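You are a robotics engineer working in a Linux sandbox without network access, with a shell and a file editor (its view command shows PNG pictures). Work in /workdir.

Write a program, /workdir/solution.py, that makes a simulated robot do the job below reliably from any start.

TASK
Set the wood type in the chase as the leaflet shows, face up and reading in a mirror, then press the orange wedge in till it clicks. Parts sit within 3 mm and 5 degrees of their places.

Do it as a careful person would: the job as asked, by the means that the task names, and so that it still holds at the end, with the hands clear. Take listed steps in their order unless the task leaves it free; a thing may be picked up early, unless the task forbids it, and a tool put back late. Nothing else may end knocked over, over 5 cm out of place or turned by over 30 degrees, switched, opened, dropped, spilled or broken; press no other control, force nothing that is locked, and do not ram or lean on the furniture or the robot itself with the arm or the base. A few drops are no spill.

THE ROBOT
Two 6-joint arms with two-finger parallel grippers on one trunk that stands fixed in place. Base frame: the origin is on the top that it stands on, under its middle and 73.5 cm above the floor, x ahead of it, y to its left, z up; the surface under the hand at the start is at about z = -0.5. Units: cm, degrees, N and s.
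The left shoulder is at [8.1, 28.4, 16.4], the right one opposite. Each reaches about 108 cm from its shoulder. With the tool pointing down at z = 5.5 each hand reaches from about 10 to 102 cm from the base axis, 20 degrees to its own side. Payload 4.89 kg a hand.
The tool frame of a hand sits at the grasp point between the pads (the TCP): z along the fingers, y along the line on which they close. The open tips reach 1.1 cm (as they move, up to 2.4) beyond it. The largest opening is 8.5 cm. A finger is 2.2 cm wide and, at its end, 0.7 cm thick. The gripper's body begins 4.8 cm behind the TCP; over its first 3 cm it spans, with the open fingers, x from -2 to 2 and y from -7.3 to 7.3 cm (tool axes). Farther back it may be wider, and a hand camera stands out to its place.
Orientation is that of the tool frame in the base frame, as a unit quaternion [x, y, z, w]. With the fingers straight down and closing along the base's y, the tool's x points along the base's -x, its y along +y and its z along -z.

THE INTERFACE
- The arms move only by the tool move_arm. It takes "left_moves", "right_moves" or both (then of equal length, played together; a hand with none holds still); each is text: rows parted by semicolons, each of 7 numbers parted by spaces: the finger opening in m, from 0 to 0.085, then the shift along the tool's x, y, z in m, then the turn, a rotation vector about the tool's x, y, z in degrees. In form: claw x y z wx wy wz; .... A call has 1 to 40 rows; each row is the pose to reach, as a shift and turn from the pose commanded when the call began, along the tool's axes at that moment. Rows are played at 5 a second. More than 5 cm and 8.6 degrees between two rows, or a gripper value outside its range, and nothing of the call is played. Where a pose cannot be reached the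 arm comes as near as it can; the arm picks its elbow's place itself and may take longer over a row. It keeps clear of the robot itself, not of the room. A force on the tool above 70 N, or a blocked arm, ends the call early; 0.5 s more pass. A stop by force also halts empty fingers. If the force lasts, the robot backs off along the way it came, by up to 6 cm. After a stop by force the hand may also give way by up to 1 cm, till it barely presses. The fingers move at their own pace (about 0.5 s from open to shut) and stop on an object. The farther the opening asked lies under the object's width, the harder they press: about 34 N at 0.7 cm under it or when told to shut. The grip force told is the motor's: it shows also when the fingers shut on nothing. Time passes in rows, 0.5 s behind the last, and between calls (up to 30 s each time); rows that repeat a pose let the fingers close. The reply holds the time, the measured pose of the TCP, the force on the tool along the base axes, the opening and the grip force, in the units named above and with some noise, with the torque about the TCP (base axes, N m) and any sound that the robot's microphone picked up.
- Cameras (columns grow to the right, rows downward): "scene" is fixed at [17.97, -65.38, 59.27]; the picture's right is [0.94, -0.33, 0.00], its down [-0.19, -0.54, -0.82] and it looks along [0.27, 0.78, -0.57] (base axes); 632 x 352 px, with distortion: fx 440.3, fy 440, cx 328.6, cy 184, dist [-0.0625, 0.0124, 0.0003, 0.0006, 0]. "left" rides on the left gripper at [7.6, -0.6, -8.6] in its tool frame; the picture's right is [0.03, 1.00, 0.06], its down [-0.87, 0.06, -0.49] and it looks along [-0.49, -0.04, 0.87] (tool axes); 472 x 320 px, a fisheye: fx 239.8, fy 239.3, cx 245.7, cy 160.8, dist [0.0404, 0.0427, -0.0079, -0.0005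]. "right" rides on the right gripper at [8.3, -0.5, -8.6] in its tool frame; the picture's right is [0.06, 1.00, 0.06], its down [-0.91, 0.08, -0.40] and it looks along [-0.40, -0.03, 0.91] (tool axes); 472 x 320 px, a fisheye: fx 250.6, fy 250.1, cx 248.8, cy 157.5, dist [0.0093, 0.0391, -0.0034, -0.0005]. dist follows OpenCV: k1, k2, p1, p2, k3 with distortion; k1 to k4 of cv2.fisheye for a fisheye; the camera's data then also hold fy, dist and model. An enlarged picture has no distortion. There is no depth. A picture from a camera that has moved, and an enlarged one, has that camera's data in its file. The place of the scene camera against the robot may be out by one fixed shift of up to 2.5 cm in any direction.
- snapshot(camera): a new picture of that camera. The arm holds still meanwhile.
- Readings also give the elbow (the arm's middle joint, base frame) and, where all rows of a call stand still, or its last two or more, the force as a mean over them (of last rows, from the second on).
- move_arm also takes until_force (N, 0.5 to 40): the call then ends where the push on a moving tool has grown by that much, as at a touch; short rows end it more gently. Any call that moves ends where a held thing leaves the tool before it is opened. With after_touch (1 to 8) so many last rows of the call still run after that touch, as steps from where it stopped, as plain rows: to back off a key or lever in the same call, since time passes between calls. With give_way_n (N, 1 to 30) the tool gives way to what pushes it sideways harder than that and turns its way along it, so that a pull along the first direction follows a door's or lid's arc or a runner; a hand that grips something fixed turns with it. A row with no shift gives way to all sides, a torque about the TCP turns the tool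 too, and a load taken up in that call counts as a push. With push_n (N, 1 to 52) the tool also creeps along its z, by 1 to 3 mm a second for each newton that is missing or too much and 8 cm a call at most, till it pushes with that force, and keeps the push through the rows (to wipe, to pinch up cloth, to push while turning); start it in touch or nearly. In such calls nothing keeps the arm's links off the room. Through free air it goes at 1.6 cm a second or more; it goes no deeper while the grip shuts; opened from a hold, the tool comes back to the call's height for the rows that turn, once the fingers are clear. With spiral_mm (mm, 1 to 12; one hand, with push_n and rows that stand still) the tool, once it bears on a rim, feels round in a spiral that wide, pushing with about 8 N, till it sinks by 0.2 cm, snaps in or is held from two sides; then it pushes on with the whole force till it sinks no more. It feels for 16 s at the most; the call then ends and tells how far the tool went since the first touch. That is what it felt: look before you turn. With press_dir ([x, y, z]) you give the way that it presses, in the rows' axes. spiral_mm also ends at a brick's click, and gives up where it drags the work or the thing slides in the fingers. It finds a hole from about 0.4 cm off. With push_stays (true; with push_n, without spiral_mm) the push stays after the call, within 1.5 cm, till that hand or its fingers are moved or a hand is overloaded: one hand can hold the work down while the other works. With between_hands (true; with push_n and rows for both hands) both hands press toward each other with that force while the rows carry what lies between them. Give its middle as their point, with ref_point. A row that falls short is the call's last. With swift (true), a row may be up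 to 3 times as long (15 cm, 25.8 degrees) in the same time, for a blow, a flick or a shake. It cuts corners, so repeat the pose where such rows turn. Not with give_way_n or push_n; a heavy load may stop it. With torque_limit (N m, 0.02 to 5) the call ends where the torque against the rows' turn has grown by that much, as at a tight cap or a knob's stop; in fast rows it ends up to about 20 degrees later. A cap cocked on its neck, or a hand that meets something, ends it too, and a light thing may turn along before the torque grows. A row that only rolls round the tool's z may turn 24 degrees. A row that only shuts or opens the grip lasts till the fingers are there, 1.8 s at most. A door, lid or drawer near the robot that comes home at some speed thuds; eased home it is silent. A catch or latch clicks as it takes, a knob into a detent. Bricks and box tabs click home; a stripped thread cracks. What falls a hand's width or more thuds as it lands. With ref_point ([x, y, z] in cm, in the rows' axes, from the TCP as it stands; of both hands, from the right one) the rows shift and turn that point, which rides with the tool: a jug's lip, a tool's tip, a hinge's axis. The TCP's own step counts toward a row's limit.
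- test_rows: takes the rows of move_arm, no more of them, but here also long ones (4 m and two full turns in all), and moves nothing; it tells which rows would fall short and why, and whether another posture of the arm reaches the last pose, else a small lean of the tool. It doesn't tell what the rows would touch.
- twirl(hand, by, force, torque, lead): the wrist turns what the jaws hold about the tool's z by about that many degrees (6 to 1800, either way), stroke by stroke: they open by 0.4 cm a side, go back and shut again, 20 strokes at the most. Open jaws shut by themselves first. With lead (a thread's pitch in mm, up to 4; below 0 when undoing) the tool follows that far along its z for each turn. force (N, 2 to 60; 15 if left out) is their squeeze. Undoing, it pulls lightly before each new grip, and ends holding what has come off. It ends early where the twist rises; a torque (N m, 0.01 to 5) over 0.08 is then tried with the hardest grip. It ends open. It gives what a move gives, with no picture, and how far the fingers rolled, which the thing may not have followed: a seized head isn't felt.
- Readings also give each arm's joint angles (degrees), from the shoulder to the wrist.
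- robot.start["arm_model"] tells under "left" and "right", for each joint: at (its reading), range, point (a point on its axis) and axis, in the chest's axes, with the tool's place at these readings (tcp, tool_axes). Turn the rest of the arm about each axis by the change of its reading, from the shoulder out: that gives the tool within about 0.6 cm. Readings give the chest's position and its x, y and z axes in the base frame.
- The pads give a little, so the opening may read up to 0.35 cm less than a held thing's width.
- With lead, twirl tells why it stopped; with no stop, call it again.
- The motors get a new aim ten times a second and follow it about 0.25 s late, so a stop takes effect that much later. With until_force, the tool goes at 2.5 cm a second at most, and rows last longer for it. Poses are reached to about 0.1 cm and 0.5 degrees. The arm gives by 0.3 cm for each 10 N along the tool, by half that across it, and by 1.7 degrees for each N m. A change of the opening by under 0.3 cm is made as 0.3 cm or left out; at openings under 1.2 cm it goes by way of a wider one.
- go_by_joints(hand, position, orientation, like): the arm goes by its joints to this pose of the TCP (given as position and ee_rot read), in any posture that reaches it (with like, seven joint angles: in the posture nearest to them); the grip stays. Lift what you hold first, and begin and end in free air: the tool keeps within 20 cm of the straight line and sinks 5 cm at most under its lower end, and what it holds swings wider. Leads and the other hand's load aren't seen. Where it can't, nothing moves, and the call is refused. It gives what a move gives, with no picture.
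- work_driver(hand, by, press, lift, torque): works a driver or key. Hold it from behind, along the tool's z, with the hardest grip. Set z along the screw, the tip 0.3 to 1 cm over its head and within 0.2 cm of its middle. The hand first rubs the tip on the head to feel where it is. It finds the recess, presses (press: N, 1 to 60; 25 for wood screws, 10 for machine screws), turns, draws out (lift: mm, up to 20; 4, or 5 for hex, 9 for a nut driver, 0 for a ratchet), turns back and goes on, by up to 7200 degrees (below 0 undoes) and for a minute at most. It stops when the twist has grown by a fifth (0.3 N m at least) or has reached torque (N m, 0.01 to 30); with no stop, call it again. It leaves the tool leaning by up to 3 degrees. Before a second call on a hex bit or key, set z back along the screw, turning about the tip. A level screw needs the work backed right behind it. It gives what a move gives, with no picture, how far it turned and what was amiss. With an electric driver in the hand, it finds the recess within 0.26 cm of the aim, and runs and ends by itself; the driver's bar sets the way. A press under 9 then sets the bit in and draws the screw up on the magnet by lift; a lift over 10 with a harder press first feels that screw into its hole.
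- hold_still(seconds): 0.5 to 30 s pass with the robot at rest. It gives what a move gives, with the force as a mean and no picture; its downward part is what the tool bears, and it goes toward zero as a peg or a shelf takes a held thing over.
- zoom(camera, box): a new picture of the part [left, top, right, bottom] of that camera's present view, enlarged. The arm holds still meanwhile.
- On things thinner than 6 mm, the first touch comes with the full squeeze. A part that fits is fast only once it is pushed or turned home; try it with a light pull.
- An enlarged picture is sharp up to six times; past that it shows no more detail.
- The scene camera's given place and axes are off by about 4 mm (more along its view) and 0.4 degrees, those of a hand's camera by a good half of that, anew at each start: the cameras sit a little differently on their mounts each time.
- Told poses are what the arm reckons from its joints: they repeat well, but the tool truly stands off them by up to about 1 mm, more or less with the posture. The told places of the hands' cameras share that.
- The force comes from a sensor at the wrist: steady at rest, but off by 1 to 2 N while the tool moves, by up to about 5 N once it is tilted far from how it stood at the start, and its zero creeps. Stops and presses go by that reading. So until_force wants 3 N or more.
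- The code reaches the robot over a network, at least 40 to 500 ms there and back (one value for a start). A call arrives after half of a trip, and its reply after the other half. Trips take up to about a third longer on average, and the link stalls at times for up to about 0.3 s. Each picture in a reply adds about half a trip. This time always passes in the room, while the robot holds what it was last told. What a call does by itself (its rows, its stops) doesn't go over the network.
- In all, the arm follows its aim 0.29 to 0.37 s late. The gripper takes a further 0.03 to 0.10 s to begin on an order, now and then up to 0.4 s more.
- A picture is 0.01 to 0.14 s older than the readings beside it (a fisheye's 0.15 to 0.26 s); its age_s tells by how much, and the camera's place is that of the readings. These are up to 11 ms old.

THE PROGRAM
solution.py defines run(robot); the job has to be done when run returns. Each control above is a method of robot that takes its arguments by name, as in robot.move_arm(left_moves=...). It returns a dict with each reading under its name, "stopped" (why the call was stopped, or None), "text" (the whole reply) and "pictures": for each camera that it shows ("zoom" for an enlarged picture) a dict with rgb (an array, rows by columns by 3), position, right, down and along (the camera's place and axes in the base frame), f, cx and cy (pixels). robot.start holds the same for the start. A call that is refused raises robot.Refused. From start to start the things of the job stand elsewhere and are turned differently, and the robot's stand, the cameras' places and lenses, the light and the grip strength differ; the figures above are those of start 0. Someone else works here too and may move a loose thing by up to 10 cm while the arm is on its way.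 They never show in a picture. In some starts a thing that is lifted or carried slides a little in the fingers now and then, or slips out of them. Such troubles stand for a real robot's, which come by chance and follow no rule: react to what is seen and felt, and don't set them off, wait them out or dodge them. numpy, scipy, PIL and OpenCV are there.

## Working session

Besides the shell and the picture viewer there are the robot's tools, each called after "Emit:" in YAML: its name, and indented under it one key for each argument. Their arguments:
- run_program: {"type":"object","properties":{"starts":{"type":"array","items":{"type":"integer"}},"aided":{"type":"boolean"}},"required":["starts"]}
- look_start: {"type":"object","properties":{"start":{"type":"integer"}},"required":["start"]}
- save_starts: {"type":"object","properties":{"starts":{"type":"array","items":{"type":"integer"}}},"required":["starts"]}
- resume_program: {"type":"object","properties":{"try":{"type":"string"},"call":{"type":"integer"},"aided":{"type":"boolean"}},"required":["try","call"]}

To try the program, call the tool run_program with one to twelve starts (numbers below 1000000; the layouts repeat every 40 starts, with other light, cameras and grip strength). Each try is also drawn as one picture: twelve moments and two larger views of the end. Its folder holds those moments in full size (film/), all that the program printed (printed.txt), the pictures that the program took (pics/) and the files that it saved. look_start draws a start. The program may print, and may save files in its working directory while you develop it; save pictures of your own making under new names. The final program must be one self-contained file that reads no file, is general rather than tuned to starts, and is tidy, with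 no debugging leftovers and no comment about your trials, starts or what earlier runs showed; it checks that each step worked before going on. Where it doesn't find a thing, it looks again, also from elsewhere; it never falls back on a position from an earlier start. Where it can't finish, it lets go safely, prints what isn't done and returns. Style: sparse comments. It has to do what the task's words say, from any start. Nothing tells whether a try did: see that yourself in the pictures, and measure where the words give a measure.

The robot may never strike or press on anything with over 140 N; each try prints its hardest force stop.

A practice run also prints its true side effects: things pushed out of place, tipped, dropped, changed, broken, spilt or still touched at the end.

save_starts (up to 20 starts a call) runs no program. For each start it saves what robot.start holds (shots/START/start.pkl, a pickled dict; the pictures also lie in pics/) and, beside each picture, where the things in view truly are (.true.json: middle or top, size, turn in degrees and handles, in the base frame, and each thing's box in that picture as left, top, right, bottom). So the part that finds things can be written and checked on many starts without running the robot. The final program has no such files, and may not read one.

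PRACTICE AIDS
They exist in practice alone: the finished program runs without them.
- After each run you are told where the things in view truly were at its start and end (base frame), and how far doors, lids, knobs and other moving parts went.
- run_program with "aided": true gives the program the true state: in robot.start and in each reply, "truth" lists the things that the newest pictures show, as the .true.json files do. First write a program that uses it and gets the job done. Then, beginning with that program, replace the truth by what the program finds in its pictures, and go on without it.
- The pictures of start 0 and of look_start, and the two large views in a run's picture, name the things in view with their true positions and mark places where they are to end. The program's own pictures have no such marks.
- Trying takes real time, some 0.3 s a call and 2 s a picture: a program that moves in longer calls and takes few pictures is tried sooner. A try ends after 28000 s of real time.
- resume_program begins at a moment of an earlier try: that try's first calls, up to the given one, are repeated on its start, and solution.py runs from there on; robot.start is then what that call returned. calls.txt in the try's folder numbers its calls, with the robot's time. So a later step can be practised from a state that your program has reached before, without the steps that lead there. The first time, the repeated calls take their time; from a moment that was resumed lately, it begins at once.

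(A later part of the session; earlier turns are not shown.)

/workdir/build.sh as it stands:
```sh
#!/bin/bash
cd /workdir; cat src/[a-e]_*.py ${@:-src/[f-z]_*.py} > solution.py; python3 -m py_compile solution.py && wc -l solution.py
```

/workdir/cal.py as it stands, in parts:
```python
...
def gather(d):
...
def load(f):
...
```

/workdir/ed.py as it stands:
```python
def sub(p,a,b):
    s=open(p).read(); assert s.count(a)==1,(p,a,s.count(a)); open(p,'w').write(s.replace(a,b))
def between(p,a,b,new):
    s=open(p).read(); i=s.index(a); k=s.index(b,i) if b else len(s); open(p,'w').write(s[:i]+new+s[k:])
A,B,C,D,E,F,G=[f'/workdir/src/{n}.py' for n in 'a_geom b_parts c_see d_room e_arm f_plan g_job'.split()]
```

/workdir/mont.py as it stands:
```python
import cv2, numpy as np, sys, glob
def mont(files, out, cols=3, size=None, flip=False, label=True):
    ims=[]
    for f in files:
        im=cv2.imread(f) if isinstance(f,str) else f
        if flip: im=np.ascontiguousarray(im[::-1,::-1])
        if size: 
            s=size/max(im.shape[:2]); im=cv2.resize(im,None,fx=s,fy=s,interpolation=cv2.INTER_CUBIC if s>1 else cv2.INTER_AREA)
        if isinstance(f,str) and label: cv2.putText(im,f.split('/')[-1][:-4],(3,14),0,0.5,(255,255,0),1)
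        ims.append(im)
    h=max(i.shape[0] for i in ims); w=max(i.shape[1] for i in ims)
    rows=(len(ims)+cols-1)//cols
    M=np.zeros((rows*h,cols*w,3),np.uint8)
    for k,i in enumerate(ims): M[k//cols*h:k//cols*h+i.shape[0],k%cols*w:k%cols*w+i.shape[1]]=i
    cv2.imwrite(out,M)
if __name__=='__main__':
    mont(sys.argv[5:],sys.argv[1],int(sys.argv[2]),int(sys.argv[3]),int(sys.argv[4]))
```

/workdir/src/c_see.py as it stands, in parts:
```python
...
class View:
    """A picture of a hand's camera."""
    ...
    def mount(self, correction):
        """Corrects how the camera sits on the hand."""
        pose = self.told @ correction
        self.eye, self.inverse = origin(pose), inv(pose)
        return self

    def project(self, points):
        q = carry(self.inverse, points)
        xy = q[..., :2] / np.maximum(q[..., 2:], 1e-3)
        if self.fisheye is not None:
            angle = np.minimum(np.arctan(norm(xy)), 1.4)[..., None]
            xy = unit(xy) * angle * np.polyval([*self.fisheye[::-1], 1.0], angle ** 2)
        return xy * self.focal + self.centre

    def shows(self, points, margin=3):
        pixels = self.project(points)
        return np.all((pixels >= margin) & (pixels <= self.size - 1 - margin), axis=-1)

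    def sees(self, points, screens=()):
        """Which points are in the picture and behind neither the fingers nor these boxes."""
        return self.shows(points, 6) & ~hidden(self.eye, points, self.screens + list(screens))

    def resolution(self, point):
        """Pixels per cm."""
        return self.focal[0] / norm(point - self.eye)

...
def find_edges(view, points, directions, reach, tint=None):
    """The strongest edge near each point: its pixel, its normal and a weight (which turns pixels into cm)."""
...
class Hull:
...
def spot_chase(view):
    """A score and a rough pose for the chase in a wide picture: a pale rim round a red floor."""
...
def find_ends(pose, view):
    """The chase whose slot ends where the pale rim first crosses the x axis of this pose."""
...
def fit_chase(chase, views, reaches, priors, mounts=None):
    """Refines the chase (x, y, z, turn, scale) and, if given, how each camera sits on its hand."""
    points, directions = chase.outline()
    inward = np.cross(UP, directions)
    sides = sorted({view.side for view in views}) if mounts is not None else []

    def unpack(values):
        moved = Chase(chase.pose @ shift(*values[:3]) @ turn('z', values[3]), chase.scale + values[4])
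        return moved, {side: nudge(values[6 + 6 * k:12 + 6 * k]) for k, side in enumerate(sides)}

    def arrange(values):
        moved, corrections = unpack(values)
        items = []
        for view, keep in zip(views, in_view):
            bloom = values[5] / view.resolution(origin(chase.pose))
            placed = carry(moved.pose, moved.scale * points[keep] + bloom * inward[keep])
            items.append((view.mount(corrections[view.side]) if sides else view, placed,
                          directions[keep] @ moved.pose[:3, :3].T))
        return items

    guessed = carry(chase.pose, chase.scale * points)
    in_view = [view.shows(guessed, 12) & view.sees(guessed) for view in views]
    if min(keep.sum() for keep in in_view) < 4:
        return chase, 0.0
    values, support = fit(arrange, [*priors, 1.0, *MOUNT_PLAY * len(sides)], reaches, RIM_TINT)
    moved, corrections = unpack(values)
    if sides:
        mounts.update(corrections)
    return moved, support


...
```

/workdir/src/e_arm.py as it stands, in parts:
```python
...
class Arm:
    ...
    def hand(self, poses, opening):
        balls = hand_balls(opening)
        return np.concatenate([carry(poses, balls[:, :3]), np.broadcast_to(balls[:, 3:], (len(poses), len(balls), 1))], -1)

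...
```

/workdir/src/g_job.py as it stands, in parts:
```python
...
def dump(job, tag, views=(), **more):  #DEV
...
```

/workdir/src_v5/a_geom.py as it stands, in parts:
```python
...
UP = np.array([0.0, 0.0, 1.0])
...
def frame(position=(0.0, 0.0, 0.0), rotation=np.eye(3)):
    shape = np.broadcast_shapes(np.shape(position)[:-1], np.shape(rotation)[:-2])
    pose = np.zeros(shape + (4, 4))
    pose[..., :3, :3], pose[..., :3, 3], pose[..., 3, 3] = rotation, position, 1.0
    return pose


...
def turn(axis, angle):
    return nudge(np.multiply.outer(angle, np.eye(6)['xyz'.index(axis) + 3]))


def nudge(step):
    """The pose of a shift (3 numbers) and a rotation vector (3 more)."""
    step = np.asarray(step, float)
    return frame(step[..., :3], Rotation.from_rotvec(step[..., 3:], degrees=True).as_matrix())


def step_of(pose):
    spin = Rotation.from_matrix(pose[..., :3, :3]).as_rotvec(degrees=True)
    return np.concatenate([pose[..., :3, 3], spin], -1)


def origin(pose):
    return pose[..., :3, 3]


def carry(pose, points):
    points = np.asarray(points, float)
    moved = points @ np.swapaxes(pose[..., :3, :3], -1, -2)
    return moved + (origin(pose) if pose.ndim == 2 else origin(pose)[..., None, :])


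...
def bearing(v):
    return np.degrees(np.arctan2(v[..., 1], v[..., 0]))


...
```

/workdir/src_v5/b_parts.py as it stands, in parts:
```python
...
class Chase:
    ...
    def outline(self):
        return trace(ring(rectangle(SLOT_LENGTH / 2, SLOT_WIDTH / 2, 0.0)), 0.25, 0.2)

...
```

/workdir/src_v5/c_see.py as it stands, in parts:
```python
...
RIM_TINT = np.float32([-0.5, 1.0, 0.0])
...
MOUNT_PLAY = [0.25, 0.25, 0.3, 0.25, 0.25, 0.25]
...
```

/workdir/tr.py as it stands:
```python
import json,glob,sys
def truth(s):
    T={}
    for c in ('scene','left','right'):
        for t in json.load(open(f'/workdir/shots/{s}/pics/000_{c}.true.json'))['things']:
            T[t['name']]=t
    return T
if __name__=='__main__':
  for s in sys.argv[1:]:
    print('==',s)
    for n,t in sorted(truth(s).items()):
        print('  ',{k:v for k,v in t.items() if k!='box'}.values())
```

```bash
cd /workdir && cat > t66.py <<'E'
from off import *
from collections import Counter
C=Counter(); R=[]
for f in glob.glob('shots/*/start.pkl'):
    s=pickle.load(open(f,'rb')); C[('keys',)+tuple(k for k in s if not k.startswith(('left','right','chest')))+tuple(s['pictures'])]+=1
    for side in('left','right'):
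        p=s['pictures'][side]; C[(p.get('model'),p['rgb'].shape)]+=1
        pose=frame(s[side+'_position'],Rotation.from_quat(s[side+'_ee_rot']).as_matrix()); b=inv(pose)@View(p,side).told
        R.append([p['f'],*origin(b),*b[:3,2],*np.abs(np.array(s['arm_model'][side]['point'][0])+s['chest position']),pose[2,2],pose[2,3],s[side+'_width'],p['rgb'].mean()])
for k,v in C.items(): print(v,k)
R=np.array(R); print(R.min(0)); print(R.max(0))
E
python t66.py; ./build.sh
```

```text
69 ('keys', 'stopped', 'text', 'time_s', 'pictures', 'arm_model', 'scene', 'right', 'left')
140 ('fisheye', (320, 472, 3))
1 ('keys', 'stopped', 'text', 'time_s', 'head pan, tilt', 'pictures', 'arm_model', 'scene', 'right', 'left')
[218.1    7.27  -0.69  -8.75  -0.5   -0.07   0.86   5.98  41.98  16.37  -1.    23.17   8.5   98.82]
[264.2    8.54   0.67  -7.92  -0.36   0.07   0.93   6.02  42.02  16.42  -1.    34.38   8.53 191.39]
1786 solution.py
```

Emit:
run_program:
  starts: [127,131,133,134,135,136,137,138,139,140,141,142]

```text
start 127: the program ran to its end; ended at 658 s after 376 calls; force stops 0; side effects: none; picture: runs/032_start127/film.png
truly, at the start (base frame, cm): letter t type block middle [36.2, 39.8, 0.5], turned -76.0 degrees; letter h type block middle [42.7, 6.4, 0.5], turned -145.0 degrees; letter a type block middle [39.3, -9.9, 0.5], turned -161.0 degrees; letter n type block middle [33.8, 11.5, 0.5], turned -31.0 degrees; letter k type block middle [20.3, -0.9, 0.5], turned 48.0 degrees; heart type block middle [38.5, -17.5, 0.5], turned 141.0 degrees; letter y type block middle [21.0, 10.5, 0.5], turned -5.0 degrees; letter o type block middle [46.7, 22.7, 0.5], turned 142.0 degrees; letter u type block middle [46.6, 32.6, 0.5], turned -150.0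 degrees; lock wedge middle [23.4, -13.2, 0.2], turned -97.0 degrees; type leaflet middle [57.6, -2.5, 12.6], turned -87.0 degrees; letter e type block middle [36.1, 26.4, 0.5], turned -119.0 degrees; letter l type block middle [34.7, -22.5, 0.5], turned -126.0 degrees
truly, at the end (base frame, cm): letter t type block middle [28.1, -7.2, 1.3], turned -87.0 degrees; letter h type block middle [27.9, -5.2, 1.3], turned 93.0 degrees; letter a type block middle [27.8, -2.9, 1.3], turned -87.0 degrees; letter n type block middle [27.7, -0.7, 1.3], turned 93.0 degrees; letter k type block middle [27.5, 1.5, 1.3], turned -87.0 degrees; heart type block middle [27.4, 3.9, 1.3], turned -87.0 degrees; letter y type block middle [27.3, 6.2, 1.3], turned -87.0 degrees; letter o type block middle [27.1, 8.4, 1.3], turned 93.0 degrees; letter u type block middle [27.0, 10.7, 1.3], turned -87.0 degrees; lock wedge middle [26.9, 12.6, 1.3], turned 93.0 degrees
The line is set and the wedge has clicked in.

start 131: the program ran to its end; ended at 754 s after 430 calls; force stops 0; side effects: none; picture: runs/032_start131/film.png
truly, at the start (base frame, cm): letter t type block middle [14.9, 30.3, 0.6], turned 89.0 degrees; letter h type block middle [16.9, 5.4, 0.6], turned 107.0 degrees; letter a type block middle [27.6, -6.8, 0.6], turned 29.0 degrees; letter n type block middle [20.1, -14.3, 0.6], turned -115.0 degrees; letter k type block middle [30.7, 11.1, 0.6], turned -2.0 degrees; heart type block middle [14.5, -11.1, 0.6], turned 20.0 degrees; letter y type block middle [36.5, 37.9, 0.6], turned -5.0 degrees; letter o type block middle [8.4, -0.5, 0.6], turned 168.0 degrees; letter u type block middle [29.1, -17.0, 0.6], turned -158.0 degrees; lock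 wedge middle [40.4, 13.9, 0.3], turned 135.0 degrees; letter e type block middle [22.6, 44.2, 0.5], turned 162.0 degrees; type leaflet middle [54.2, 16.8, 12.9], turned -77.0 degrees; yellow ribbon spool middle [47.1, -19.1, 2.7], turned 62.0 degrees; blue ribbon spool middle [44.4, -24.2, 3.1], turned 62.0 degrees; letter l type block middle [32.7, -12.8, 0.6], turned -110.0 degrees; spool rest middle [44.2, -24.5, 0.3], turned -118.0 degrees
truly, at the end (base frame, cm): letter t type block middle [25.1, 1.4, 1.4], turned -77.0 degrees; letter h type block middle [24.6, 3.4, 1.4], turned -77.0 degrees; letter a type block middle [24.2, 5.6, 1.4], turned -77.0 degrees; letter n type block middle [23.6, 7.8, 1.4], turned 103.0 degrees; letter k type block middle [23.1, 9.9, 1.4], turned -77.0 degrees; heart type block middle [22.6, 12.2, 1.4], turned -77.0 degrees; letter y type block middle [22.1, 14.5, 1.4], turned -77.0 degrees; letter o type block middle [21.6, 16.6, 1.4], turned -77.0 degrees; letter u type block middle [21.1, 18.7, 1.4], turned -77.0 degrees; lock wedge middle [20.6, 20.6, 1.4], turned 103.0 degrees
The line is set and the wedge has clicked in.

start 133: the program ran to its end; ended at 981 s after 466 calls; force stops 0; side effects: none; picture: runs/032_start133/film.png
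truly, at the start (base frame, cm): letter t type block middle [24.2, 19.8, 0.8], turned 153.0 degrees; letter h type block middle [7.2, 58.7, 0.8], turned 154.0 degrees; letter a type block middle [19.5, 3.5, 0.8], turned -172.0 degrees; letter n type block middle [37.3, 6.4, 0.8], turned -104.0 degrees; letter k type block middle [39.1, 19.4, 0.8], turned 4.0 degrees; heart type block middle [21.5, 31.1, 0.8], turned 2.0 degrees; letter y type block middle [26.4, 4.3, 0.8], turned 87.0 degrees; letter o type block middle [23.7, 51.6, 0.8], turned -37.0 degrees; letter u type block middle [18.8, 21.2, 0.8], turned 71.0 degrees; lock wedge middle [27.2, -3.0, 0.5], turned -92.0 degrees; letter e type block middle [30.7, 59.1, 0.8], turned -34.0 degrees; letter l type block middle [39.9, -7.4, 0.8], turned -121.0 degrees; type leaflet middle [56.9, 23.5, 13.7], turned -86.0 degrees; yellow ribbon spool middle [48.7, -18.0, 3.1], turned 127.0 degrees; dispenser cheek middle [30.1, -18.7, 3.3], turned 47.0 degrees; blue ribbon spool middle [48.8, -23.3, 3.1], turned -98.0 degrees
truly, at the end (base frame, cm): letter t type block middle [30.1, 13.4, 1.6], turned -84.0 degrees; letter h type block middle [29.9, 15.5, 1.6], turned -84.0 degrees; letter a type block middle [29.7, 17.7, 1.6], turned -84.0 degrees; letter n type block middle [29.4, 20.0, 1.6], turned 96.0 degrees; letter k type block middle [29.2, 22.2, 1.6], turned -84.0 degrees; heart type block middle [28.9, 24.6, 1.6], turned -84.0 degrees; letter y type block middle [28.7, 27.0, 1.6], turned -84.0 degrees; letter o type block middle [28.4, 29.2, 1.6], turned 96.0 degrees; letter u type block middle [28.2, 31.4, 1.6], turned -84.0 degrees; lock wedge middle [28.0, 33.3, 1.6], turned 97.0 degrees
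The line is set and the wedge has clicked in.

start 134: the program ran to its end; ended at 706 s after 424 calls; force stops 0; side effects: none; picture: runs/032_start134/film.png
truly, at the start (base frame, cm): letter t type block middle [37.5, 22.2, 1.1], turned 179.0 degrees; letter h type block middle [24.5, 24.7, 1.1], turned -23.0 degrees; letter a type block middle [35.6, 7.6, 1.1], turned 154.0 degrees; letter n type block middle [21.6, 31.8, 1.1], turned -68.0 degrees; letter k type block middle [34.3, -7.5, 1.1], turned -68.0 degrees; heart type block middle [46.2, 40.0, 1.1], turned -84.0 degrees; letter y type block middle [32.6, 33.5, 1.1], turned 39.0 degrees; letter o type block middle [12.7, 0.2, 1.1], turned -174.0 degrees; letter u type block middle [18.6, 1.9, 1.1], turned 11.0 degrees; lock wedge middle [37.0, 13.9, 0.7], turned -141.0 degrees; type leaflet middle [60.6, 5.0, 13.8], turned -101.0 degrees; letter e type block middle [36.6, 37.1, 1.1], turned -132.0 degrees; letter l type block middle [33.6, -15.6, 1.1], turned -78.0 degrees; yellow ribbon spool middle [38.2, -28.8, 3.4], turned 100.0 degrees; blue ribbon spool middle [39.1, -34.1, 3.4], turned 100.0 degrees
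truly, at the end (base frame, cm): letter t type block middle [28.9, -1.2, 1.8], turned -98.0 degrees; letter h type block middle [29.2, 0.7, 1.8], turned 82.0 degrees; letter a type block middle [29.5, 2.8, 1.8], turned -98.0 degrees; letter n type block middle [29.8, 5.0, 1.8], turned 82.0 degrees; letter k type block middle [30.1, 7.0, 1.8], turned -98.0 degrees; heart type block middle [30.5, 9.3, 1.8], turned -98.0 degrees; letter y type block middle [30.8, 11.5, 1.8], turned -98.0 degrees; letter o type block middle [31.1, 13.6, 1.8], turned -98.0 degrees; letter u type block middle [31.4, 15.7, 1.8], turned -98.0 degrees; lock wedge middle [31.6, 17.5, 1.8], turned -98.0 degrees
The line is set and the wedge has clicked in.

start 135: the program ran to its end; ended at 935 s after 451 calls; force stops 0; side effects: none; picture: runs/032_start135/film.png
truly, at the start (base frame, cm): letter t type block middle [41.5, 22.8, 0.1], turned -74.0 degrees; letter h type block middle [36.3, 17.1, 0.1], turned -68.0 degrees; letter a type block middle [31.4, 48.7, 0.1], turned -127.0 degrees; letter n type block middle [19.8, 21.4, 0.1], turned 50.0 degrees; letter k type block middle [30.4, 3.6, 0.1], turned -145.0 degrees; heart type block middle [46.9, 45.7, 0.1], turned 3.0 degrees; letter y type block middle [45.4, 19.1, 0.1], turned 64.0 degrees; letter o type block middle [18.0, 10.6, 0.1], turned 99.0 degrees; letter u type block middle [24.2, 41.2, 0.1], turned -91.0 degrees; lock wedge middle [41.2, 36.8, -0.2], turned 87.0 degrees; type leaflet middle [61.8, 9.0, 11.9], turned -99.0 degrees; letter l type block middle [31.7, -4.5, 0.2], turned -72.0 degrees; yellow ribbon spool middle [36.4, -20.1, 2.6], turned 80.0 degrees; letter e type block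 middle [39.0, 46.1, 0.0], turned 56.0 degrees; blue ribbon spool middle [35.3, -25.8, 2.8], turned 80.0 degrees; spool rest middle [35.3, -26.2, 0.0], turned -100.0 degrees
truly, at the end (base frame, cm): letter t type block middle [29.5, 12.1, 0.9], turned -100.0 degrees; letter h type block middle [29.8, 14.0, 0.9], turned 80.0 degrees; letter a type block middle [30.2, 16.1, 0.9], turned -100.0 degrees; letter n type block middle [30.6, 18.2, 0.9], turned -100.0 degrees; letter k type block middle [31.0, 20.2, 0.9], turned -100.0 degrees; heart type block middle [31.4, 22.5, 0.9], turned -100.0 degrees; letter y type block middle [31.7, 24.7, 0.9], turned -100.0 degrees; letter o type block middle [32.1, 26.7, 0.9], turned -100.0 degrees; letter u type block middle [32.5, 28.8, 0.9], turned -100.0 degrees; lock wedge middle [32.8, 30.6, 0.8], turned -100.0 degrees
The line is set and the wedge has clicked in.

start 136: the program ran to its end; ended at 662 s after 369 calls; force stops 0; side effects: none; picture: runs/032_start136/film.png
truly, at the start (base frame, cm): letter t type block middle [17.4, 33.8, 0.2], turned -78.0 degrees; letter h type block middle [36.0, 28.3, 0.2], turned -106.0 degrees; letter a type block middle [21.8, -0.8, 0.2], turned -89.0 degrees; letter n type block middle [17.2, -19.9, 0.2], turned 103.0 degrees; letter k type block middle [18.8, 5.2, 0.2], turned 54.0 degrees; heart type block middle [37.9, 5.4, 0.2], turned -74.0 degrees; letter y type block middle [45.4, -10.2, 0.2], turned -141.0 degrees; letter o type block middle [41.1, -4.7, 0.2], turned 106.0 degrees; letter u type block middle [38.4, 14.2, 0.2], turned 110.0 degrees; lock wedge middle [44.1, 11.0, -0.1], turned -2.0 degrees; type leaflet middle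 [61.9, 5.7, 11.9], turned -91.0 degrees; letter e type block middle [30.3, 35.9, 0.2], turned -59.0 degrees; letter l type block middle [35.7, -21.8, 0.0], turned -76.0 degrees; yellow ribbon spool middle [46.0, -32.7, 2.8], turned 80.0 degrees
truly, at the end (base frame, cm): letter t type block middle [30.9, -5.8, 1.0], turned -87.0 degrees; letter h type block middle [30.8, -3.7, 1.0], turned 93.0 degrees; letter a type block middle [30.7, -1.5, 1.0], turned -87.0 degrees; letter n type block middle [30.6, 0.8, 1.0], turned 93.0 degrees; letter k type block middle [30.5, 3.1, 1.0], turned -87.0 degrees; heart type block middle [30.4, 5.5, 1.0], turned -87.0 degrees; letter y type block middle [30.3, 8.0, 1.0], turned -87.0 degrees; letter o type block middle [30.2, 10.2, 1.0], turned -87.0 degrees; letter u type block middle [30.1, 12.4, 1.0], turned -87.0 degrees; lock wedge middle [29.9, 14.4, 1.0], turned 93.0 degrees
The line is set and the wedge has clicked in.

start 137: the program ran to its end; ended at 654 s after 340 calls; force stops 0; side effects: none; picture: runs/032_start137/film.png
truly, at the start (base frame, cm): letter t type block middle [38.2, -17.7, 0.7], turned -100.0 degrees; letter h type block middle [31.1, -23.9, 0.7], turned 85.0 degrees; letter a type block middle [8.4, -21.6, 0.7], turned 171.0 degrees; letter n type block middle [41.5, -7.2, 0.7], turned 158.0 degrees; letter k type block middle [24.7, -15.5, 0.7], turned 60.0 degrees; heart type block middle [20.2, 22.8, 0.7], turned -89.0 degrees; letter y type block middle [21.1, -7.8, 0.7], turned 120.0 degrees; letter o type block middle [23.6, 5.7, 0.7], turned -123.0 degrees; letter u type block middle [45.1, 26.2, 0.7], turned 162.0 degrees; lock wedge middle [40.5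, 12.2, 0.3], turned 90.0 degrees; type leaflet middle [60.7, -1.8, 12.6], turned -90.0 degrees; red ribbon spool middle [38.6, -48.7, 3.3], turned 105.0 degrees; blue ribbon spool middle [37.1, -43.3, 3.2], turned 105.0 degrees; yellow ribbon spool middle [35.7, -38.2, 2.9], turned -75.0 degrees; letter l type block middle [38.5, -29.5, 0.6], turned -139.0 degrees; spool rest middle [37.2, -43.7, 0.4], turned -75.0 degrees
truly, at the end (base frame, cm): letter t type block middle [29.8, -9.4, 1.6], turned -96.0 degrees; letter h type block middle [30.1, -7.2, 1.6], turned -96.0 degrees; letter a type block middle [30.3, -4.8, 1.6], turned -96.0 degrees; letter n type block middle [30.6, -2.4, 1.6], turned -96.0 degrees; letter k type block middle [30.8, -0.1, 1.6], turned -96.0 degrees; heart type block middle [31.1, 2.4, 1.6], turned -96.0 degrees; letter y type block middle [31.3, 4.9, 1.6], turned -96.0 degrees; letter o type block middle [31.6, 7.3, 1.6], turned 84.0 degrees; letter u type block middle [31.9, 9.6, 1.6], turned -96.0 degrees; lock wedge middle [32.0, 11.7, 1.5], turned 84.0 degrees
The line is set and the wedge has clicked in.

start 138: the program ran to its end; ended at 632 s after 360 calls; force stops 0; side effects: none; picture: runs/032_start138/film.png
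truly, at the start (base frame, cm): letter t type block middle [14.1, 27.8, 1.1], turned -165.0 degrees; letter h type block middle [42.9, 31.2, 1.1], turned -158.0 degrees; letter a type block middle [43.8, 49.1, 1.1], turned 9.0 degrees; letter n type block middle [18.9, 55.7, 1.1], turned 163.0 degrees; letter k type block middle [29.2, 21.1, 1.1], turned 138.0 degrees; heart type block middle [46.6, 62.8, 1.1], turned 115.0 degrees; letter y type block middle [42.6, 36.0, 1.1], turned -91.0 degrees; letter o type block middle [38.1, 23.1, 1.1], turned 132.0 degrees; letter u type block middle [44.6, 54.5, 1.1], turned -85.0 degrees; lock wedge middle [38.9, 65.1, 0.7], turned -62.0 degrees; yellow ribbon spool middle [39.6, -1.8, 3.6], turned -92.0 degrees; letter e type block middle [43.5, 76.5, 1.1], turned -88.0 degrees; blue ribbon spool middle [39.4, -6.9, 3.5], turned 88.0 degrees; letter l type block middle [38.5, 10.4, 1.2], turned -60.0 degrees; spool rest middle [39.4, -7.3, 0.8], turned -92.0 degrees; red ribbon spool middle [39.2, -12.5, 3.2], turned -87.0 degrees
truly, at the end (base frame, cm): letter t type block middle [32.3, 34.5, 1.9], turned -99.0 degrees; letter h type block middle [32.6, 36.6, 1.9], turned 81.0 degrees; letter a type block middle [33.0, 38.8, 1.9], turned -99.0 degrees; letter n type block middle [33.3, 41.1, 1.9], turned -99.0 degrees; letter k type block middle [33.7, 43.2, 1.9], turned -99.0 degrees; heart type block middle [34.0, 45.7, 1.9], turned -99.0 degrees; letter y type block middle [34.4, 48.0, 1.9], turned -99.0 degrees; letter o type block middle [34.7, 50.2, 1.9], turned -99.0 degrees; letter u type block middle [35.0, 52.4, 1.9], turned -99.0 degrees; lock wedge middle [35.3, 54.4, 1.8], turned -98.0 degrees
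The line is set and the wedge has clicked in.

start 139: the program ran to its end; ended at 907 s after 445 calls; force stops 0; side effects: none; picture: runs/032_start139/film.png
truly, at the start (base frame, cm): letter t type block middle [42.4, 42.7, 0.6], turned 101.0 degrees; letter h type block middle [28.4, 31.5, 0.6], turned -16.0 degrees; letter a type block middle [21.7, 10.9, 0.6], turned -37.0 degrees; letter n type block middle [40.9, 12.7, 0.6], turned 108.0 degrees; letter k type block middle [33.9, 4.3, 0.6], turned 145.0 degrees; heart type block middle [20.7, -0.2, 0.6], turned 165.0 degrees; letter y type block middle [47.6, -0.8, 0.6], turned 125.0 degrees; letter o type block middle [38.6, 21.0, 0.6], turned -21.0 degrees; letter u type block middle [44.8, 26.1, 0.6], turned -128.0 degrees; lock wedge middle [16.6, 4.4, 0.3], turned -31.0 degrees; type leaflet middle [61.4, 3.9, 11.8], turned -93.0 degrees; letter e type block middle [33.4, 41.5, 0.7], turned -42.0 degrees; letter l type block middle [39.7, -22.6, 1.1], turned -128.0 degrees
truly, at the end (base frame, cm): letter t type block middle [28.2, -1.6, 1.5], turned -92.0 degrees; letter h type block middle [28.3, 0.6, 1.5], turned 88.0 degrees; letter a type block middle [28.4, 2.9, 1.5], turned -92.0 degrees; letter n type block middle [28.5, 5.2, 1.5], turned -92.0 degrees; letter k type block middle [28.5, 7.4, 1.5], turned -92.0 degrees; heart type block middle [28.6, 9.9, 1.5], turned -92.0 degrees; letter y type block middle [28.7, 12.3, 1.5], turned -92.0 degrees; letter o type block middle [28.8, 14.6, 1.5], turned -92.0 degrees; letter u type block middle [28.9, 16.8, 1.5], turned -92.0 degrees; lock wedge middle [28.9, 18.8, 1.4], turned -92.0 degrees
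The line is set and the wedge has clicked in.

start 140: the program ran to its end; ended at 928 s after 508 calls; force stops 0; side effects: none; picture: runs/032_start140/film.png
truly, at the start (base frame, cm): letter t type block middle [27.9, -11.5, 0.3], turned 2.0 degrees; letter h type block middle [45.2, -14.9, 0.3], turned 116.0 degrees; letter a type block middle [38.9, 28.2, 0.3], turned 173.0 degrees; letter n type block middle [29.7, 27.2, 0.3], turned -166.0 degrees; letter k type block middle [41.8, 9.1, 0.3], turned 119.0 degrees; heart type block middle [14.8, 11.6, 0.3], turned -169.0 degrees; letter y type block middle [15.8, 2.5, 0.3], turned -171.0 degrees; letter o type block middle [21.8, 26.9, 0.3], turned -51.0 degrees; letter u type block middle [38.5, -2.9, 0.3], turned -13.0 degrees; lock wedge middle [24.5, 0.4, 0.0], turned -109.0 degrees; type leaflet middle [58.5, 12.3, 12.1], turned -84.0 degrees; letter l type block middle [41.7, -20.4, 0.4], turned -91.0 degrees; yellow ribbon spool middle [48.5, -31.0, 2.9], turned 91.0 degrees; letter e type block middle [30.0, 43.1, 0.4], turned -44.0 degrees; blue ribbon spool middle [48.8, -37.0, 2.9], turned 72.0 degrees; spool rest middle [48.8, -37.4, 0.1], turned -87.0 degrees
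truly, at the end (base frame, cm): letter t type block middle [30.4, -1.3, 1.1], turned -82.0 degrees; letter h type block middle [30.1, 0.6, 1.1], turned -82.0 degrees; letter a type block middle [29.8, 2.7, 1.1], turned -82.0 degrees; letter n type block middle [29.5, 4.9, 1.1], turned -82.0 degrees; letter k type block middle [29.1, 6.9, 1.1], turned -82.0 degrees; heart type block middle [28.8, 9.1, 1.1], turned -82.0 degrees; letter y type block middle [28.5, 11.4, 1.1], turned -82.0 degrees; letter o type block middle [28.2, 13.4, 1.1], turned 98.0 degrees; letter u type block middle [27.9, 15.5, 1.1], turned -81.0 degrees; lock wedge middle [27.6, 17.3, 1.1], turned -81.0 degrees
The line is set and the wedge has clicked in.

start 141: the program ran to its end; ended at 739 s after 392 calls; force stops 0; side effects: none; picture: runs/032_start141/film.png
truly, at the start (base frame, cm): letter t type block middle [20.1, 4.9, 1.0], turned 66.0 degrees; letter h type block middle [41.2, 13.8, 1.0], turned 120.0 degrees; letter a type block middle [8.5, 7.4, 1.0], turned 39.0 degrees; letter n type block middle [28.7, -8.6, 1.0], turned 39.0 degrees; letter k type block middle [17.6, 30.1, 1.0], turned -180.0 degrees; heart type block middle [34.4, -3.2, 1.0], turned -85.0 degrees; letter y type block middle [24.9, 37.6, 1.0], turned -6.0 degrees; letter o type block middle [30.8, 32.5, 1.0], turned 104.0 degrees; letter u type block middle [44.5, -5.0, 1.0], turned -134.0 degrees; lock wedge middle [32.4, 22.5, 0.6], turned 157.0 degrees; letter e type block middle [32.1, 45.0, 0.9], turned -31.0 degrees; type leaflet middle [57.0, 16.6, 13.4], turned -83.0 degrees; letter l type block middle [35.9, -11.4, 1.2], turned -16.0 degrees; yellow ribbon spool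 middle [42.6, -29.5, 3.2], turned 100.0 degrees
truly, at the end (base frame, cm): letter t type block middle [26.6, -0.5, 1.8], turned -86.0 degrees; letter h type block middle [26.4, 1.7, 1.8], turned -86.0 degrees; letter a type block middle [26.3, 4.0, 1.8], turned -86.0 degrees; letter n type block middle [26.1, 6.3, 1.8], turned -86.0 degrees; letter k type block middle [26.0, 8.6, 1.8], turned -86.0 degrees; heart type block middle [25.8, 11.1, 1.8], turned -86.0 degrees; letter y type block middle [25.6, 13.5, 1.8], turned -86.0 degrees; letter o type block middle [25.4, 15.8, 1.8], turned -86.0 degrees; letter u type block middle [25.3, 18.1, 1.8], turned -86.0 degrees; lock wedge middle [25.2, 20.1, 1.8], turned 94.0 degrees
The line is set and the wedge has clicked in.

start 142: the program ran to its end; ended at 1630 s after 809 calls; force stops 0; side effects: none; picture: runs/032_start142/film.png
truly, at the start (base frame, cm): letter t type block middle [30.8, -8.4, 1.0], turned -171.0 degrees; letter h type block middle [36.0, 25.2, 1.0], turned -1.0 degrees; letter a type block middle [24.3, 9.3, 1.0], turned -167.0 degrees; letter n type block middle [27.3, 35.0, 1.0], turned 159.0 degrees; letter k type block middle [36.2, 7.5, 1.0], turned -124.0 degrees; heart type block middle [48.1, 26.2, 1.0], turned -44.0 degrees; letter y type block middle [37.4, -9.8, 1.0], turned 66.0 degrees; letter o type block middle [47.1, 10.1, 1.0], turned 56.0 degrees; letter u type block middle [20.5, -14.2, 1.0], turned 70.0 degrees; lock wedge middle [37.9, 44.8, 0.6], turned 170.0 degrees; yellow ribbon spool middle [40.7, -28.7, 3.0], turned 70.0 degrees; type leaflet middle [61.8, 7.0, 13.2], turned -94.0 degrees; blue ribbon spool middle [38.7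, -34.0, 3.1], turned -110.0 degrees; red ribbon spool middle [36.7, -39.6, 3.4], turned 70.0 degrees; spool rest middle [38.6, -34.4, 0.6], turned -110.0 degrees; dispenser leaflet middle [54.2, -58.4, 13.2], turned -90.0 degrees
truly, at the end (base frame, cm): letter t type block middle [29.2, -1.2, 1.9], turned -94.0 degrees; letter h type block middle [29.4, 1.0, 1.9], turned 86.0 degrees; letter a type block middle [29.6, 3.4, 1.9], turned -94.0 degrees; letter n type block middle [29.8, 5.8, 1.9], turned -94.0 degrees; letter k type block middle [29.9, 8.2, 1.9], turned -94.0 degrees; heart type block middle [30.1, 10.7, 1.9], turned -94.0 degrees; letter y type block middle [30.3, 13.3, 1.9], turned -94.0 degrees; letter o type block middle [30.5, 15.7, 1.9], turned -94.0 degrees; letter u type block middle [30.7, 18.0, 1.9], turned -94.0 degrees; lock wedge middle [30.8, 20.1, 1.8], turned 86.0 degrees
The line is set and the wedge has clicked in.
```

```bash
cd /workdir && rm -rf src_v5 && cp -r src src_v5 && python lg.py 032 | sed 's/ up \[[^]]*\]//g; s/! stopped in row [0-9]* ([a-z]* hand): the held thing left[^|]*|\(SHORT[^|]*|\)\?LOST [A-Za-z]* it left the fingers|search [A-Za-z]*/ SLIPPED/g' | cut -c1-900; grep -h "^touch" runs/032*/log.txt | tr '\n' ';'
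```

```text
032_start127 right 6 1.0|ex wedge 0.99|hold T 0.59/0.86 SLID [0.23, 0.03, -0.62, -0.17, 0.23, 0.09]|TROUBLE T it slid in the fingers|A SLIPPED|hold K 0.67/0.86 SLID [0.1, 0.0, -0.12, 0.0, -1.0, 0.01]|FINAL [] -0.03..0.02 press 8.2
032_start131 right 6 0.99|ex wedge 0.96|heart SLIPPED|LOST heart moved|search heart|O:rR15|FINAL [] -0.04..0.01 press 20.6
032_start133 left 6 1.0|ex wedge 0.89|T:lR15|H:lR15!|H:lR15!|H! meet the robot's body; short by 0.3 cm and 0.0 degrees)"]|hold K 0.59/0.97 SLID [0.09, 0.01, -0.13, 0.05, -0.59, -0.13]|heart:lR28|LOST heart moved|search heart|heart:lR28|heart SLIPPED|ex heart 0.86|heart:lR45|heart:lR45|hold heart 0.61/0.72|O:lR15|wedge! meet the robot's body; short by 0.3 cm and 0.0 degrees)"]|wedge! meet the robot's body; short by 0.4 cm and 0.0 degrees)"]|FINAL [] -0.1..-0.02 press 10.7
032_start134 left 6 1.0|ex wedge 1.0|N:lR15|N SLIPPED|ex N 0.8|N:lR44|TROUBLE U it was not gripped|LOST U moved|search U|FINAL [] -0.07..-0.01 press 9.5
032_start135 left 5 1.0|ex wedge 0.98|N:lR15|O SLIPPED|ex O 0.71|ex E 0.66|O:lR45|hold O 0.6/0.86 SLID [0.03, -0.02, -0.35, -0.01, 8.98, -0.14]|O:lR45|U:lR15|LOST wedge moved|search wedge|ex wedge 0.99|FINAL [] -0.04..0.02 press 43.7
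032_start136 right 6 0.99|ex wedge 0.98|T:rR40|hold N 0.74/0.74|hold K 0.73/0.73|U SLIPPED|FINAL [] -0.04..0.01 press 31.8
032_start137 left 6 0.98|ex wedge 1.0|heart:lR15|hold heart 0.54/0.92 SLID [-0.01, -0.01, -0.36, -0.11, -0.22, 0.13]|FINAL [] -0.11..0.01 press 6.8
032_start138 left 6 0.96|ex wedge 0.98|T:lR28|H down [[-0.72, 0.01, 0.8]|N:lR15|FINAL [] -0.07..0.0 press 5.7
032_start139 left 6 1.0|ex wedge 0.99|hold H 0.73/0.98 SLID [0.13, -0.05, -0.36, -0.13, 0.34, -0.1]|wedge SLIPPED|ex wedge 0.99|wedge SLIPPED|ex wedge 0.98|FINAL [] -0.05..0.0 press 15.2
032_start140 right 6 0.79|ex wedge 0.62|T down [[-0.71, -0.08, 0.79]|T down [[-0.68, 0.07, 0.91]|T! stopped in row 3 (right hand): it sank and bears again, or is held from two sides; the co|T spiral[-0.75, -0.09, 0.01]|H down [[-0.7, -0.01, 1.03]|H down [[-0.63, 0.04, 0.99]|H! stopped in row 3 (right hand): it sank and bears again, or is held from two sides; the co|H spiral[-0.43, -0.12, 0.03]|A down [[-0.7, 0.01, 1.01]|A down [[-0.68, 0.01, 1.0]|A! stopped in row 3 (right hand): it sank and bears again, or is held from two sides; the co|A spiral[-0.45, -0.1, 0.05]|N SLIPPED|hold N 0.73/0.76|N down [[-0.68, 0.0, 1.06]|N down [[-0.72, -0.07, 0.97]|N! None {'the right tool went since the first touch': [-0.02, -0.35, -0.04]} []|N spiral[-0.35, -0.14, 0.08]|K down [[-0.65, 0.02, 1.01]|K down [[-0.74, -0.04, 1.0]|K! None {'the right tool went since the first touch': [-0.07, 0.54, -0.02]} []|K
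032_start141 left 6 1.0|ex wedge 0.94|T:lR28|K:lR28|Y:lR15|FINAL [] -0.09..0.02 press 43.7
032_start142 left 6 1.0|ex wedge 0.33|ex wedge 0.17|ex wedge 0.19|search wedge|ex wedge 0.37|ex wedge 0.16|ex wedge 0.19|ex wedge 0.16|ex wedge 0.38|ex wedge 0.29|NOROUTE left [23.53, 24.25, 21.49] [2.73, 17.01, 17.3]|circle 2/3|ex wedge 0.22|ex wedge 0.33|ex wedge 0.19|ex wedge 0.26|ex wedge 0.33|ex wedge 0.29|ex wedge 0.35|ex wedge 0.92|T SLIPPED|ex T 0.11|ex T 0.78|ex L 0.75|T:lR1|T:lR45|N:lR15|wedge SLIPPED|ex wedge 0.97|FINAL [] -0.08..-0.01 press 8.2
touch 0.2 [0.5, 0.4, 0.9] vision -0.78;touch 0.3 [-0.4, 0.0, 0.5] vision -0.08;touch 0.5 [-0.1, 0.7, 0.4] vision 0.43;touch 0.82 [0.0, -0.7, 0.5] vision 0.12;touch -0.24 [0.6, 0.0, 0.1] vision -0.34;touch -0.14 [0.2, 0.0, 1.1] vision 0.02;touch 0.26 [0.4, -0.5, 0.5] vision -0.11;touch 0.69 [0.1, 0.1, 0.6] vision 0.41;touch 0.28 [0.0, -0.1, 0.3] vision -0.09;touch -0.0 [-0.1, 0.2, 1.6] vision -0.12;touch 0.59 [0.5, -0.2, 0.6] vision -0.38;touch 0.62 [0.1, 0.2, 0.2] vision 0.5;
```

```bash
cd /workdir && grep "calibrated\|^ down\|slide\|spiral \|FINAL\|^ pick" runs/032_start140/log.txt | cut -c1-190 | head -42; cat > t67.py <<'E'
from cal import *
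for r in glob.glob('runs/032_*'):
    pickle.dump(gather(r),open('cals/%s.pkl'%r.split('start')[1],'wb'))
for n in sys.argv[1:]:
    c=load(f'cals/{n}.pkl'); ch=c['chase']; print(n,c['side'],c['support'],step_of(c['corr'][c['side']]))
    P,Dn=ch.outline(); inw=np.cross(UP,Dn)
    for v in c['views']:
        v.mount(c['corr'][v.side]); pts=carry(ch.pose,ch.scale*P); keep=v.shows(pts,12)&v.sees(pts)
        px,nm,w=find_edges(v,pts[keep],Dn[keep]@ch.pose[:3,:3].T,0.3,RIM_TINT)
        miss=np.sum((v.project(pts[keep])-px)*nm,-1)/v.resolution(pts[keep].mean(0))
        tool=inv(ch.pose)@v.told@inv(c['brackets'][v.side])
        print('  x %5.1f z %4.1f spin %4.0f'%(tool[0,3],tool[2,3],bearing(-tool[:3,0])),*['%s %5.2f'%(k,np.median(miss[m])) if m.any() else k+'   -  ' for k,m in (('+y',inw[keep,1]<-.5),('-y',inw[keep,1]>.5),('+x',inw[keep,0]<-.5),('-x',inw[keep,0]>.5))])
E
python t67.py 140 129 127 138
```

```text
calibrated right 6 0.79 [29.19, 7.86, 0.94] -81.07 0.9444 table -0.76 [-0.34, 0.09, 0.0, -0.4, 0.28, -0.57] 4 [0.14, 0.07, -0.42, -0.17, 0.04, 0.05]
 pick [0.05, 0.01, 0.03] w 2.85 2.83 61.9 [-0.4, 0.3, 0.2]
 down [-0.7, -0.04, 1.27] [-0.71, -0.08, 0.79] [-1.3, 0.1, -0.3] RIM
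 down [-0.68, 0.07, 1.22] [-0.68, 0.07, 0.91] [-0.7, 0.1, 1.7] RIM
 spiral [-0.75, -0.09, 0.01] [-0.4, 0.3, 0.8]
 slide [-0.03, -0.09, 0.12] floor [-0.01, -0.09, -0.02]
 pick [0.04, -0.0, -0.02] w 2.85 2.83 56.1 [-0.1, 0.2, 0.9]
 down [-0.71, 0.0, 1.21] [-0.7, -0.01, 1.03] [-0.3, 0.2, 1.2] RIM
 down [-0.68, 0.04, 1.27] [-0.63, 0.04, 0.99] [0.1, 0.0, 0.6] RIM
 spiral [-0.43, -0.12, 0.03] [0.0, 0.0, 1.5]
 slide [-0.06, -0.11, 0.16] floor [-0.05, -0.11, 0.05]
 pick [0.0, 0.0, -0.01] w 2.81 2.83 68.7 [0.1, 0.0, 0.6]
 down [-0.69, 0.01, 1.22] [-0.7, 0.01, 1.01] [-0.1, 0.2, 0.6] RIM
 down [-0.71, -0.01, 1.24] [-0.68, 0.01, 1.0] [-0.2, 0.1, 1.3] RIM
 spiral [-0.45, -0.1, 0.05] [-0.1, 0.1, 1.2]
 slide [0.01, -0.09, 0.2] floor [-0.0, -0.12, 0.03]
 pick [-0.04, -0.05, -0.07] w 2.81 2.83 56.4 [-0.1, 0.0, 0.6]
 pick [0.05, -0.01, 0.01] w 2.81 2.83 58.9 [-0.3, 0.3, 0.9]
 down [-0.65, -0.0, 1.28] [-0.68, 0.0, 1.06] [-0.4, 0.3, 0.6] RIM
 down [-0.72, -0.02, 1.28] [-0.72, -0.07, 0.97] [-0.3, -0.1, 0.9] RIM
 spiral [-0.35, -0.14, 0.08] [-1.4, -1.0, 5.8]
 slide [-0.02, -0.1, 0.1] floor [-0.04, -0.1, 0.1]
 pick [0.02, -0.01, -0.04] w 2.85 2.83 56.0 [-0.4, 0.2, 1.2]
 down [-0.68, 0.04, 1.18] [-0.65, 0.02, 1.01] [-0.1, 0.2, 1.1] RIM
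 down [-0.72, 0.0, 1.35] [-0.74, -0.04, 1.0] [-0.3, -0.1, 0.7] RIM
 spiral [-1.25, -0.07, 0.14] [-11.4, -7.6, 9.1]
 slide [-1.26, -0.08, 0.14] floor [-1.26, -0.08, 0.14]
 pick [0.05, -0.04, -0.01] w 2.81 2.83 60.4 [-3.4, 0.0, 1.0]
 down [-0.77, 0.01, 1.31] [-0.78, -0.0, 1.12] [-0.1, 0.2, 0.9] RIM
 down [-0.7, -0.02, 1.3] [-0.7, 0.01, 1.14] [-0.4, 0.2, 0.7] RIM
 spiral [-0.7, -0.14, 0.2] [-0.3, 0.2, 1.3]
 slide [-0.07, -0.12, 0.2] floor [-0.08, -0.12, 0.19]
 pick [0.06, 0.04, -0.04] w 2.81 2.83 55.5 [-0.9, 0.6, 0.7]
 down [-0.65, -0.04, 1.25] [-0.67, -0.06, 0.19] [0.0, 0.5, 0.9] 
 slide [0.08, -0.04, 0.21] floor [0.05, -0.04, 0.1]
 pick [0.05, 0.03, -0.06] w 2.81 2.83 69.1 [-0.6, 0.5, 0.1]
 down [-0.66, 0.03, 1.25] [-0.66, -0.04, 0.17] [-0.3, 0.1, 0.6] 
 slide [0.14, -0.04, 0.2] floor [0.07, -0.01, 0.03]
 pick [0.03, -0.02, 0.01] w 2.81 2.83 56.6 [-0.2, 0.4, 1.5]
 pick [-0.06, 0.01, 0.02] w 2.85 2.83 61.4 [-0.3, -0.4, 1.0]
 down [-0.62, -0.02, 1.18] [-0.66, -0.04, 0.11] [-0.5, 0.6, 0.7] 
 slide [0.14, -0.04, 0.15] floor [0.11, -0.04, 0.08]
140 right 0.79 [-0.34  0.09  0.   -0.4   0.28 -0.57]
  x  -8.9 z  7.4 spin   -0 +y  0.01 -y  0.00 +x   -   -x  0.02
  x   9.2 z  7.4 spin   -0 +y  0.16 -y -0.14 +x  0.09 -x   -  
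  x   0.2 z 17.3 spin   89 +y  0.02 -y  0.03 +x  0.02 -x  0.03
  x  -8.8 z  7.4 spin  180 +y  0.03 -y  0.01 +x   -   -x -0.01
  x   9.2 z  7.3 spin  179 +y  0.17 -y -0.15 +x  0.18 -x   -  
  x   0.2 z 17.2 spin  -91 +y  0.03 -y  0.03 +x  0.03 -x  0.04
129 left 0.9 [ 0.12 -0.07  0.4  -0.11  0.11 -0.16]
  x   0.6 z 16.6 spin  -90 +y  0.04 -y  0.02 +x  0.02 -x  0.05
  x  -8.4 z  6.6 spin   -0 +y  0.01 -y  0.03 +x   -   -x -0.04
  x   9.7 z  6.7 spin   -0 +y -0.02 -y  0.07 +x  0.02 -x   -  
  x   0.7 z 16.6 spin   90 +y  0.04 -y  0.03 +x  0.03 -x  0.05
  x  -8.4 z  6.6 spin  180 +y  0.01 -y  0.04 +x   -   -x -0.00
  x   9.6 z  6.7 spin  180 +y -0.01 -y  0.06 +x  0.03 -x   -  
127 right 1.0 [-0.08  0.11 -0.29 -0.28  0.04  0.12]
  x  -8.9 z  7.2 spin   -0 +y  0.01 -y  0.05 +x   -   -x  0.02
  x   9.1 z  7.2 spin   -0 +y  0.03 -y  0.03 +x  0.00 -x   -  
  x   0.1 z 17.1 spin   90 +y  0.05 -y  0.04 +x  0.04 -x  0.04
  x  -8.9 z  7.2 spin  180 +y  0.03 -y  0.02 +x   -   -x  0.02
  x   9.0 z  7.2 spin  180 +y  0.01 -y  0.04 +x  0.02 -x   -  
  x   0.1 z 17.2 spin  -90 +y  0.05 -y  0.03 +x  0.04 -x  0.03
138 left 0.96 [-0.03 -0.01  0.47 -0.17  0.06 -0.1 ]
  x  -9.3 z  6.6 spin    0 +y  0.02 -y  0.01 +x   -   -x  0.02
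  x   8.7 z  6.6 spin    0 +y  0.04 -y -0.00 +x  0.02 -x   -  
  x  -0.2 z 16.6 spin   90 +y  0.02 -y  0.03 +x  0.01 -x  0.02
  x  -9.2 z  6.6 spin  180 +y  0.06 -y -0.02 +x   -   -x  0.00
  x   8.8 z  6.6 spin -180 +y  0.03 -y  0.01 +x  0.02 -x   -  
  x  -0.3 z 16.5 spin  -90 +y  0.02 -y  0.03 +x  0.03 -x  0.03
```

```bash
cd /workdir && python - <<'E'
from ed import *
sub(C,'''    """Refines the chase (x, y, z, turn, scale) and, if given, how each camera sits on its hand."""
''','''    """Refines the chase (x, y, z, turn, scale) and, if given, how each camera sits on its hand.

    It allows for the bright rim's bloom and for told poses that drift sideways as the hand rises above the slot.
    """
''')
sub(C,"nudge(values[6 + 6 * k:12 + 6 * k])","nudge(values[8 + 6 * k:14 + 6 * k])")
sub(C,"""            placed = carry(moved.pose, moved.scale * points[keep] + bloom * inward[keep])
""","""            drift = np.r_[values[6:8], 0.0] * (view.told[2, 3] - chase.pose[2, 3] - 13.0) * bool(sides)
            placed = carry(moved.pose, moved.scale * points[keep] + bloom * inward[keep] + drift)
""")
sub(C,"[*priors, 1.0, *MOUNT_PLAY * len(sides)]","[*priors, 1.0, 0.005, 0.005, *MOUNT_PLAY * len(sides)]")
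sub(C,"""    moved, corrections = unpack(values)
    if sides:
        mounts""","""    moved, corrections = unpack(values)
    fit_chase.values = values  #DEV
    if sides:
        mounts""")
E
cat > t68.py <<'E'
from cal import *
for f in sorted(glob.glob('cals/*.pkl'),key=lambda f:int(f[5:-4]))[int(sys.argv[1])::2]:
    c=load(f); score,pose=spot_chase(c['wide'])
    g=find_ends(pose,c['zoom']); ch,sup=fit_chase(g,[c['zoom']], (0.8, 0.5, 0.3, 0.15), [1, 0.5, 0.15, 3, 0.05])
    V=c['views']; m={}
    c0,_=fit_chase(ch,V,(2.4,2.0,1.5,1.0),[1.5,1.5,0.7,2,0.04])
    c1,s1=fit_chase(c0,V,(0.8, 0.5, 0.3), [0.5, 0.5, 0.15, 1, 0.03], m); dz=c1.pose[2,3]-c['floor']-c1.scale; c1.pose[2,3]=c['floor']+c1.scale
    c2,s2=fit_chase(c1,V+c['others'],(1.1,0.6, 0.3, 0.15, 0.1), [0.3, 0.3, 0.003, 1, 0.02], m)
    c3,s3=fit_chase(c2,V,(1.1,0.6, 0.3, 0.15, 0.1), [0.3, 0.3, 0.003, 1, 0.02], m)
    o=c['chase']; P=c3.pose if c3.pose[:3,0]@o.pose[:3,0]>0 else c3.pose@turn('z',180)
    d=carry(inv(o.pose)@P,[[9*c3.scale,0,0],[-9*c3.scale,0,0]])-[[9*o.scale,0,0],[-9*o.scale,0,0]]
    print(f[5:-4],len(V),'%.2f>%.2f'%(c['support'],s3),'drift',fit_chase.values[6:8]*10,'dx',d[:,0],'dy',d[:,1],flush=True)
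E
(python t68.py 0 > /tmp/p0 & python t68.py 1 > /tmp/p1; wait); sort -n /tmp/p0 /tmp/p1 | tr -s ' ' | grep "0\.0[3-9]\|0\.1\|>0"; cat /tmp/p0 /tmp/p1 | wc -l
```

```text
4 6 0.98>1.00 drift [-0.02 -0.01] dx [-0.03 -0.02] dy [-0.01 -0.01]
9 6 0.97>1.00 drift [-0.05 -0.01] dx [-0.05 -0.02] dy [-0. -0.]
10 6 0.99>1.00 drift [-0.03 0.01] dx [-0.03 -0.02] dy [0.01 0.01]
22 6 0.83>1.00 drift [ 0.03 -0.01] dx [0.01 0.02] dy [-0.01 -0.01]
25 6 0.93>0.98 drift [-0. 0.02] dx [ 0. -0.] dy [0.02 0.02]
27 6 0.85>1.00 drift [-0.04 -0.01] dx [-0.03 -0.02] dy [-0.01 -0.01]
28 6 1.00>1.00 drift [ 0.01 -0.03] dx [0. 0.] dy [-0.02 -0.03]
29 6 1.00>0.99 drift [ 0.01 -0.02] dx [0. 0.] dy [-0.02 -0.02]
30 6 0.90>1.00 drift [-0.03 0.01] dx [-0.03 -0.02] dy [0.01 0.01]
31 6 0.94>1.00 drift [ 0. -0.04] dx [ 0. -0.] dy [-0.04 -0.04]
35 6 0.86>1.00 drift [-0.03 -0.01] dx [-0.02 -0.02] dy [-0.01 -0.01]
37 6 0.71>1.00 drift [-0. -0.01] dx [0.03 1.66] dy [-0. 0.01]
38 6 0.98>1.00 drift [0.01 0.03] dx [0.02 0.01] dy [0.02 0.02]
121 6 0.97>1.00 drift [0.02 0.03] dx [0.03 0.01] dy [0.02 0.03]
128 6 1.00>1.00 drift [-0.02 0.03] dx [-0.01 -0.01] dy [0.03 0.03]
129 6 0.90>1.00 drift [-0.04 0.04] dx [-0.02 -0.06] dy [0.05 0.02]
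137 6 0.98>1.00 drift [ 0.04 -0. ] dx [0.01 0.01] dy [-0. -0.]
140 6 0.79>1.00 drift [-0.08 -0.09] dx [-0.15 -0.03] dy [-0.17 -0.03]
59
```

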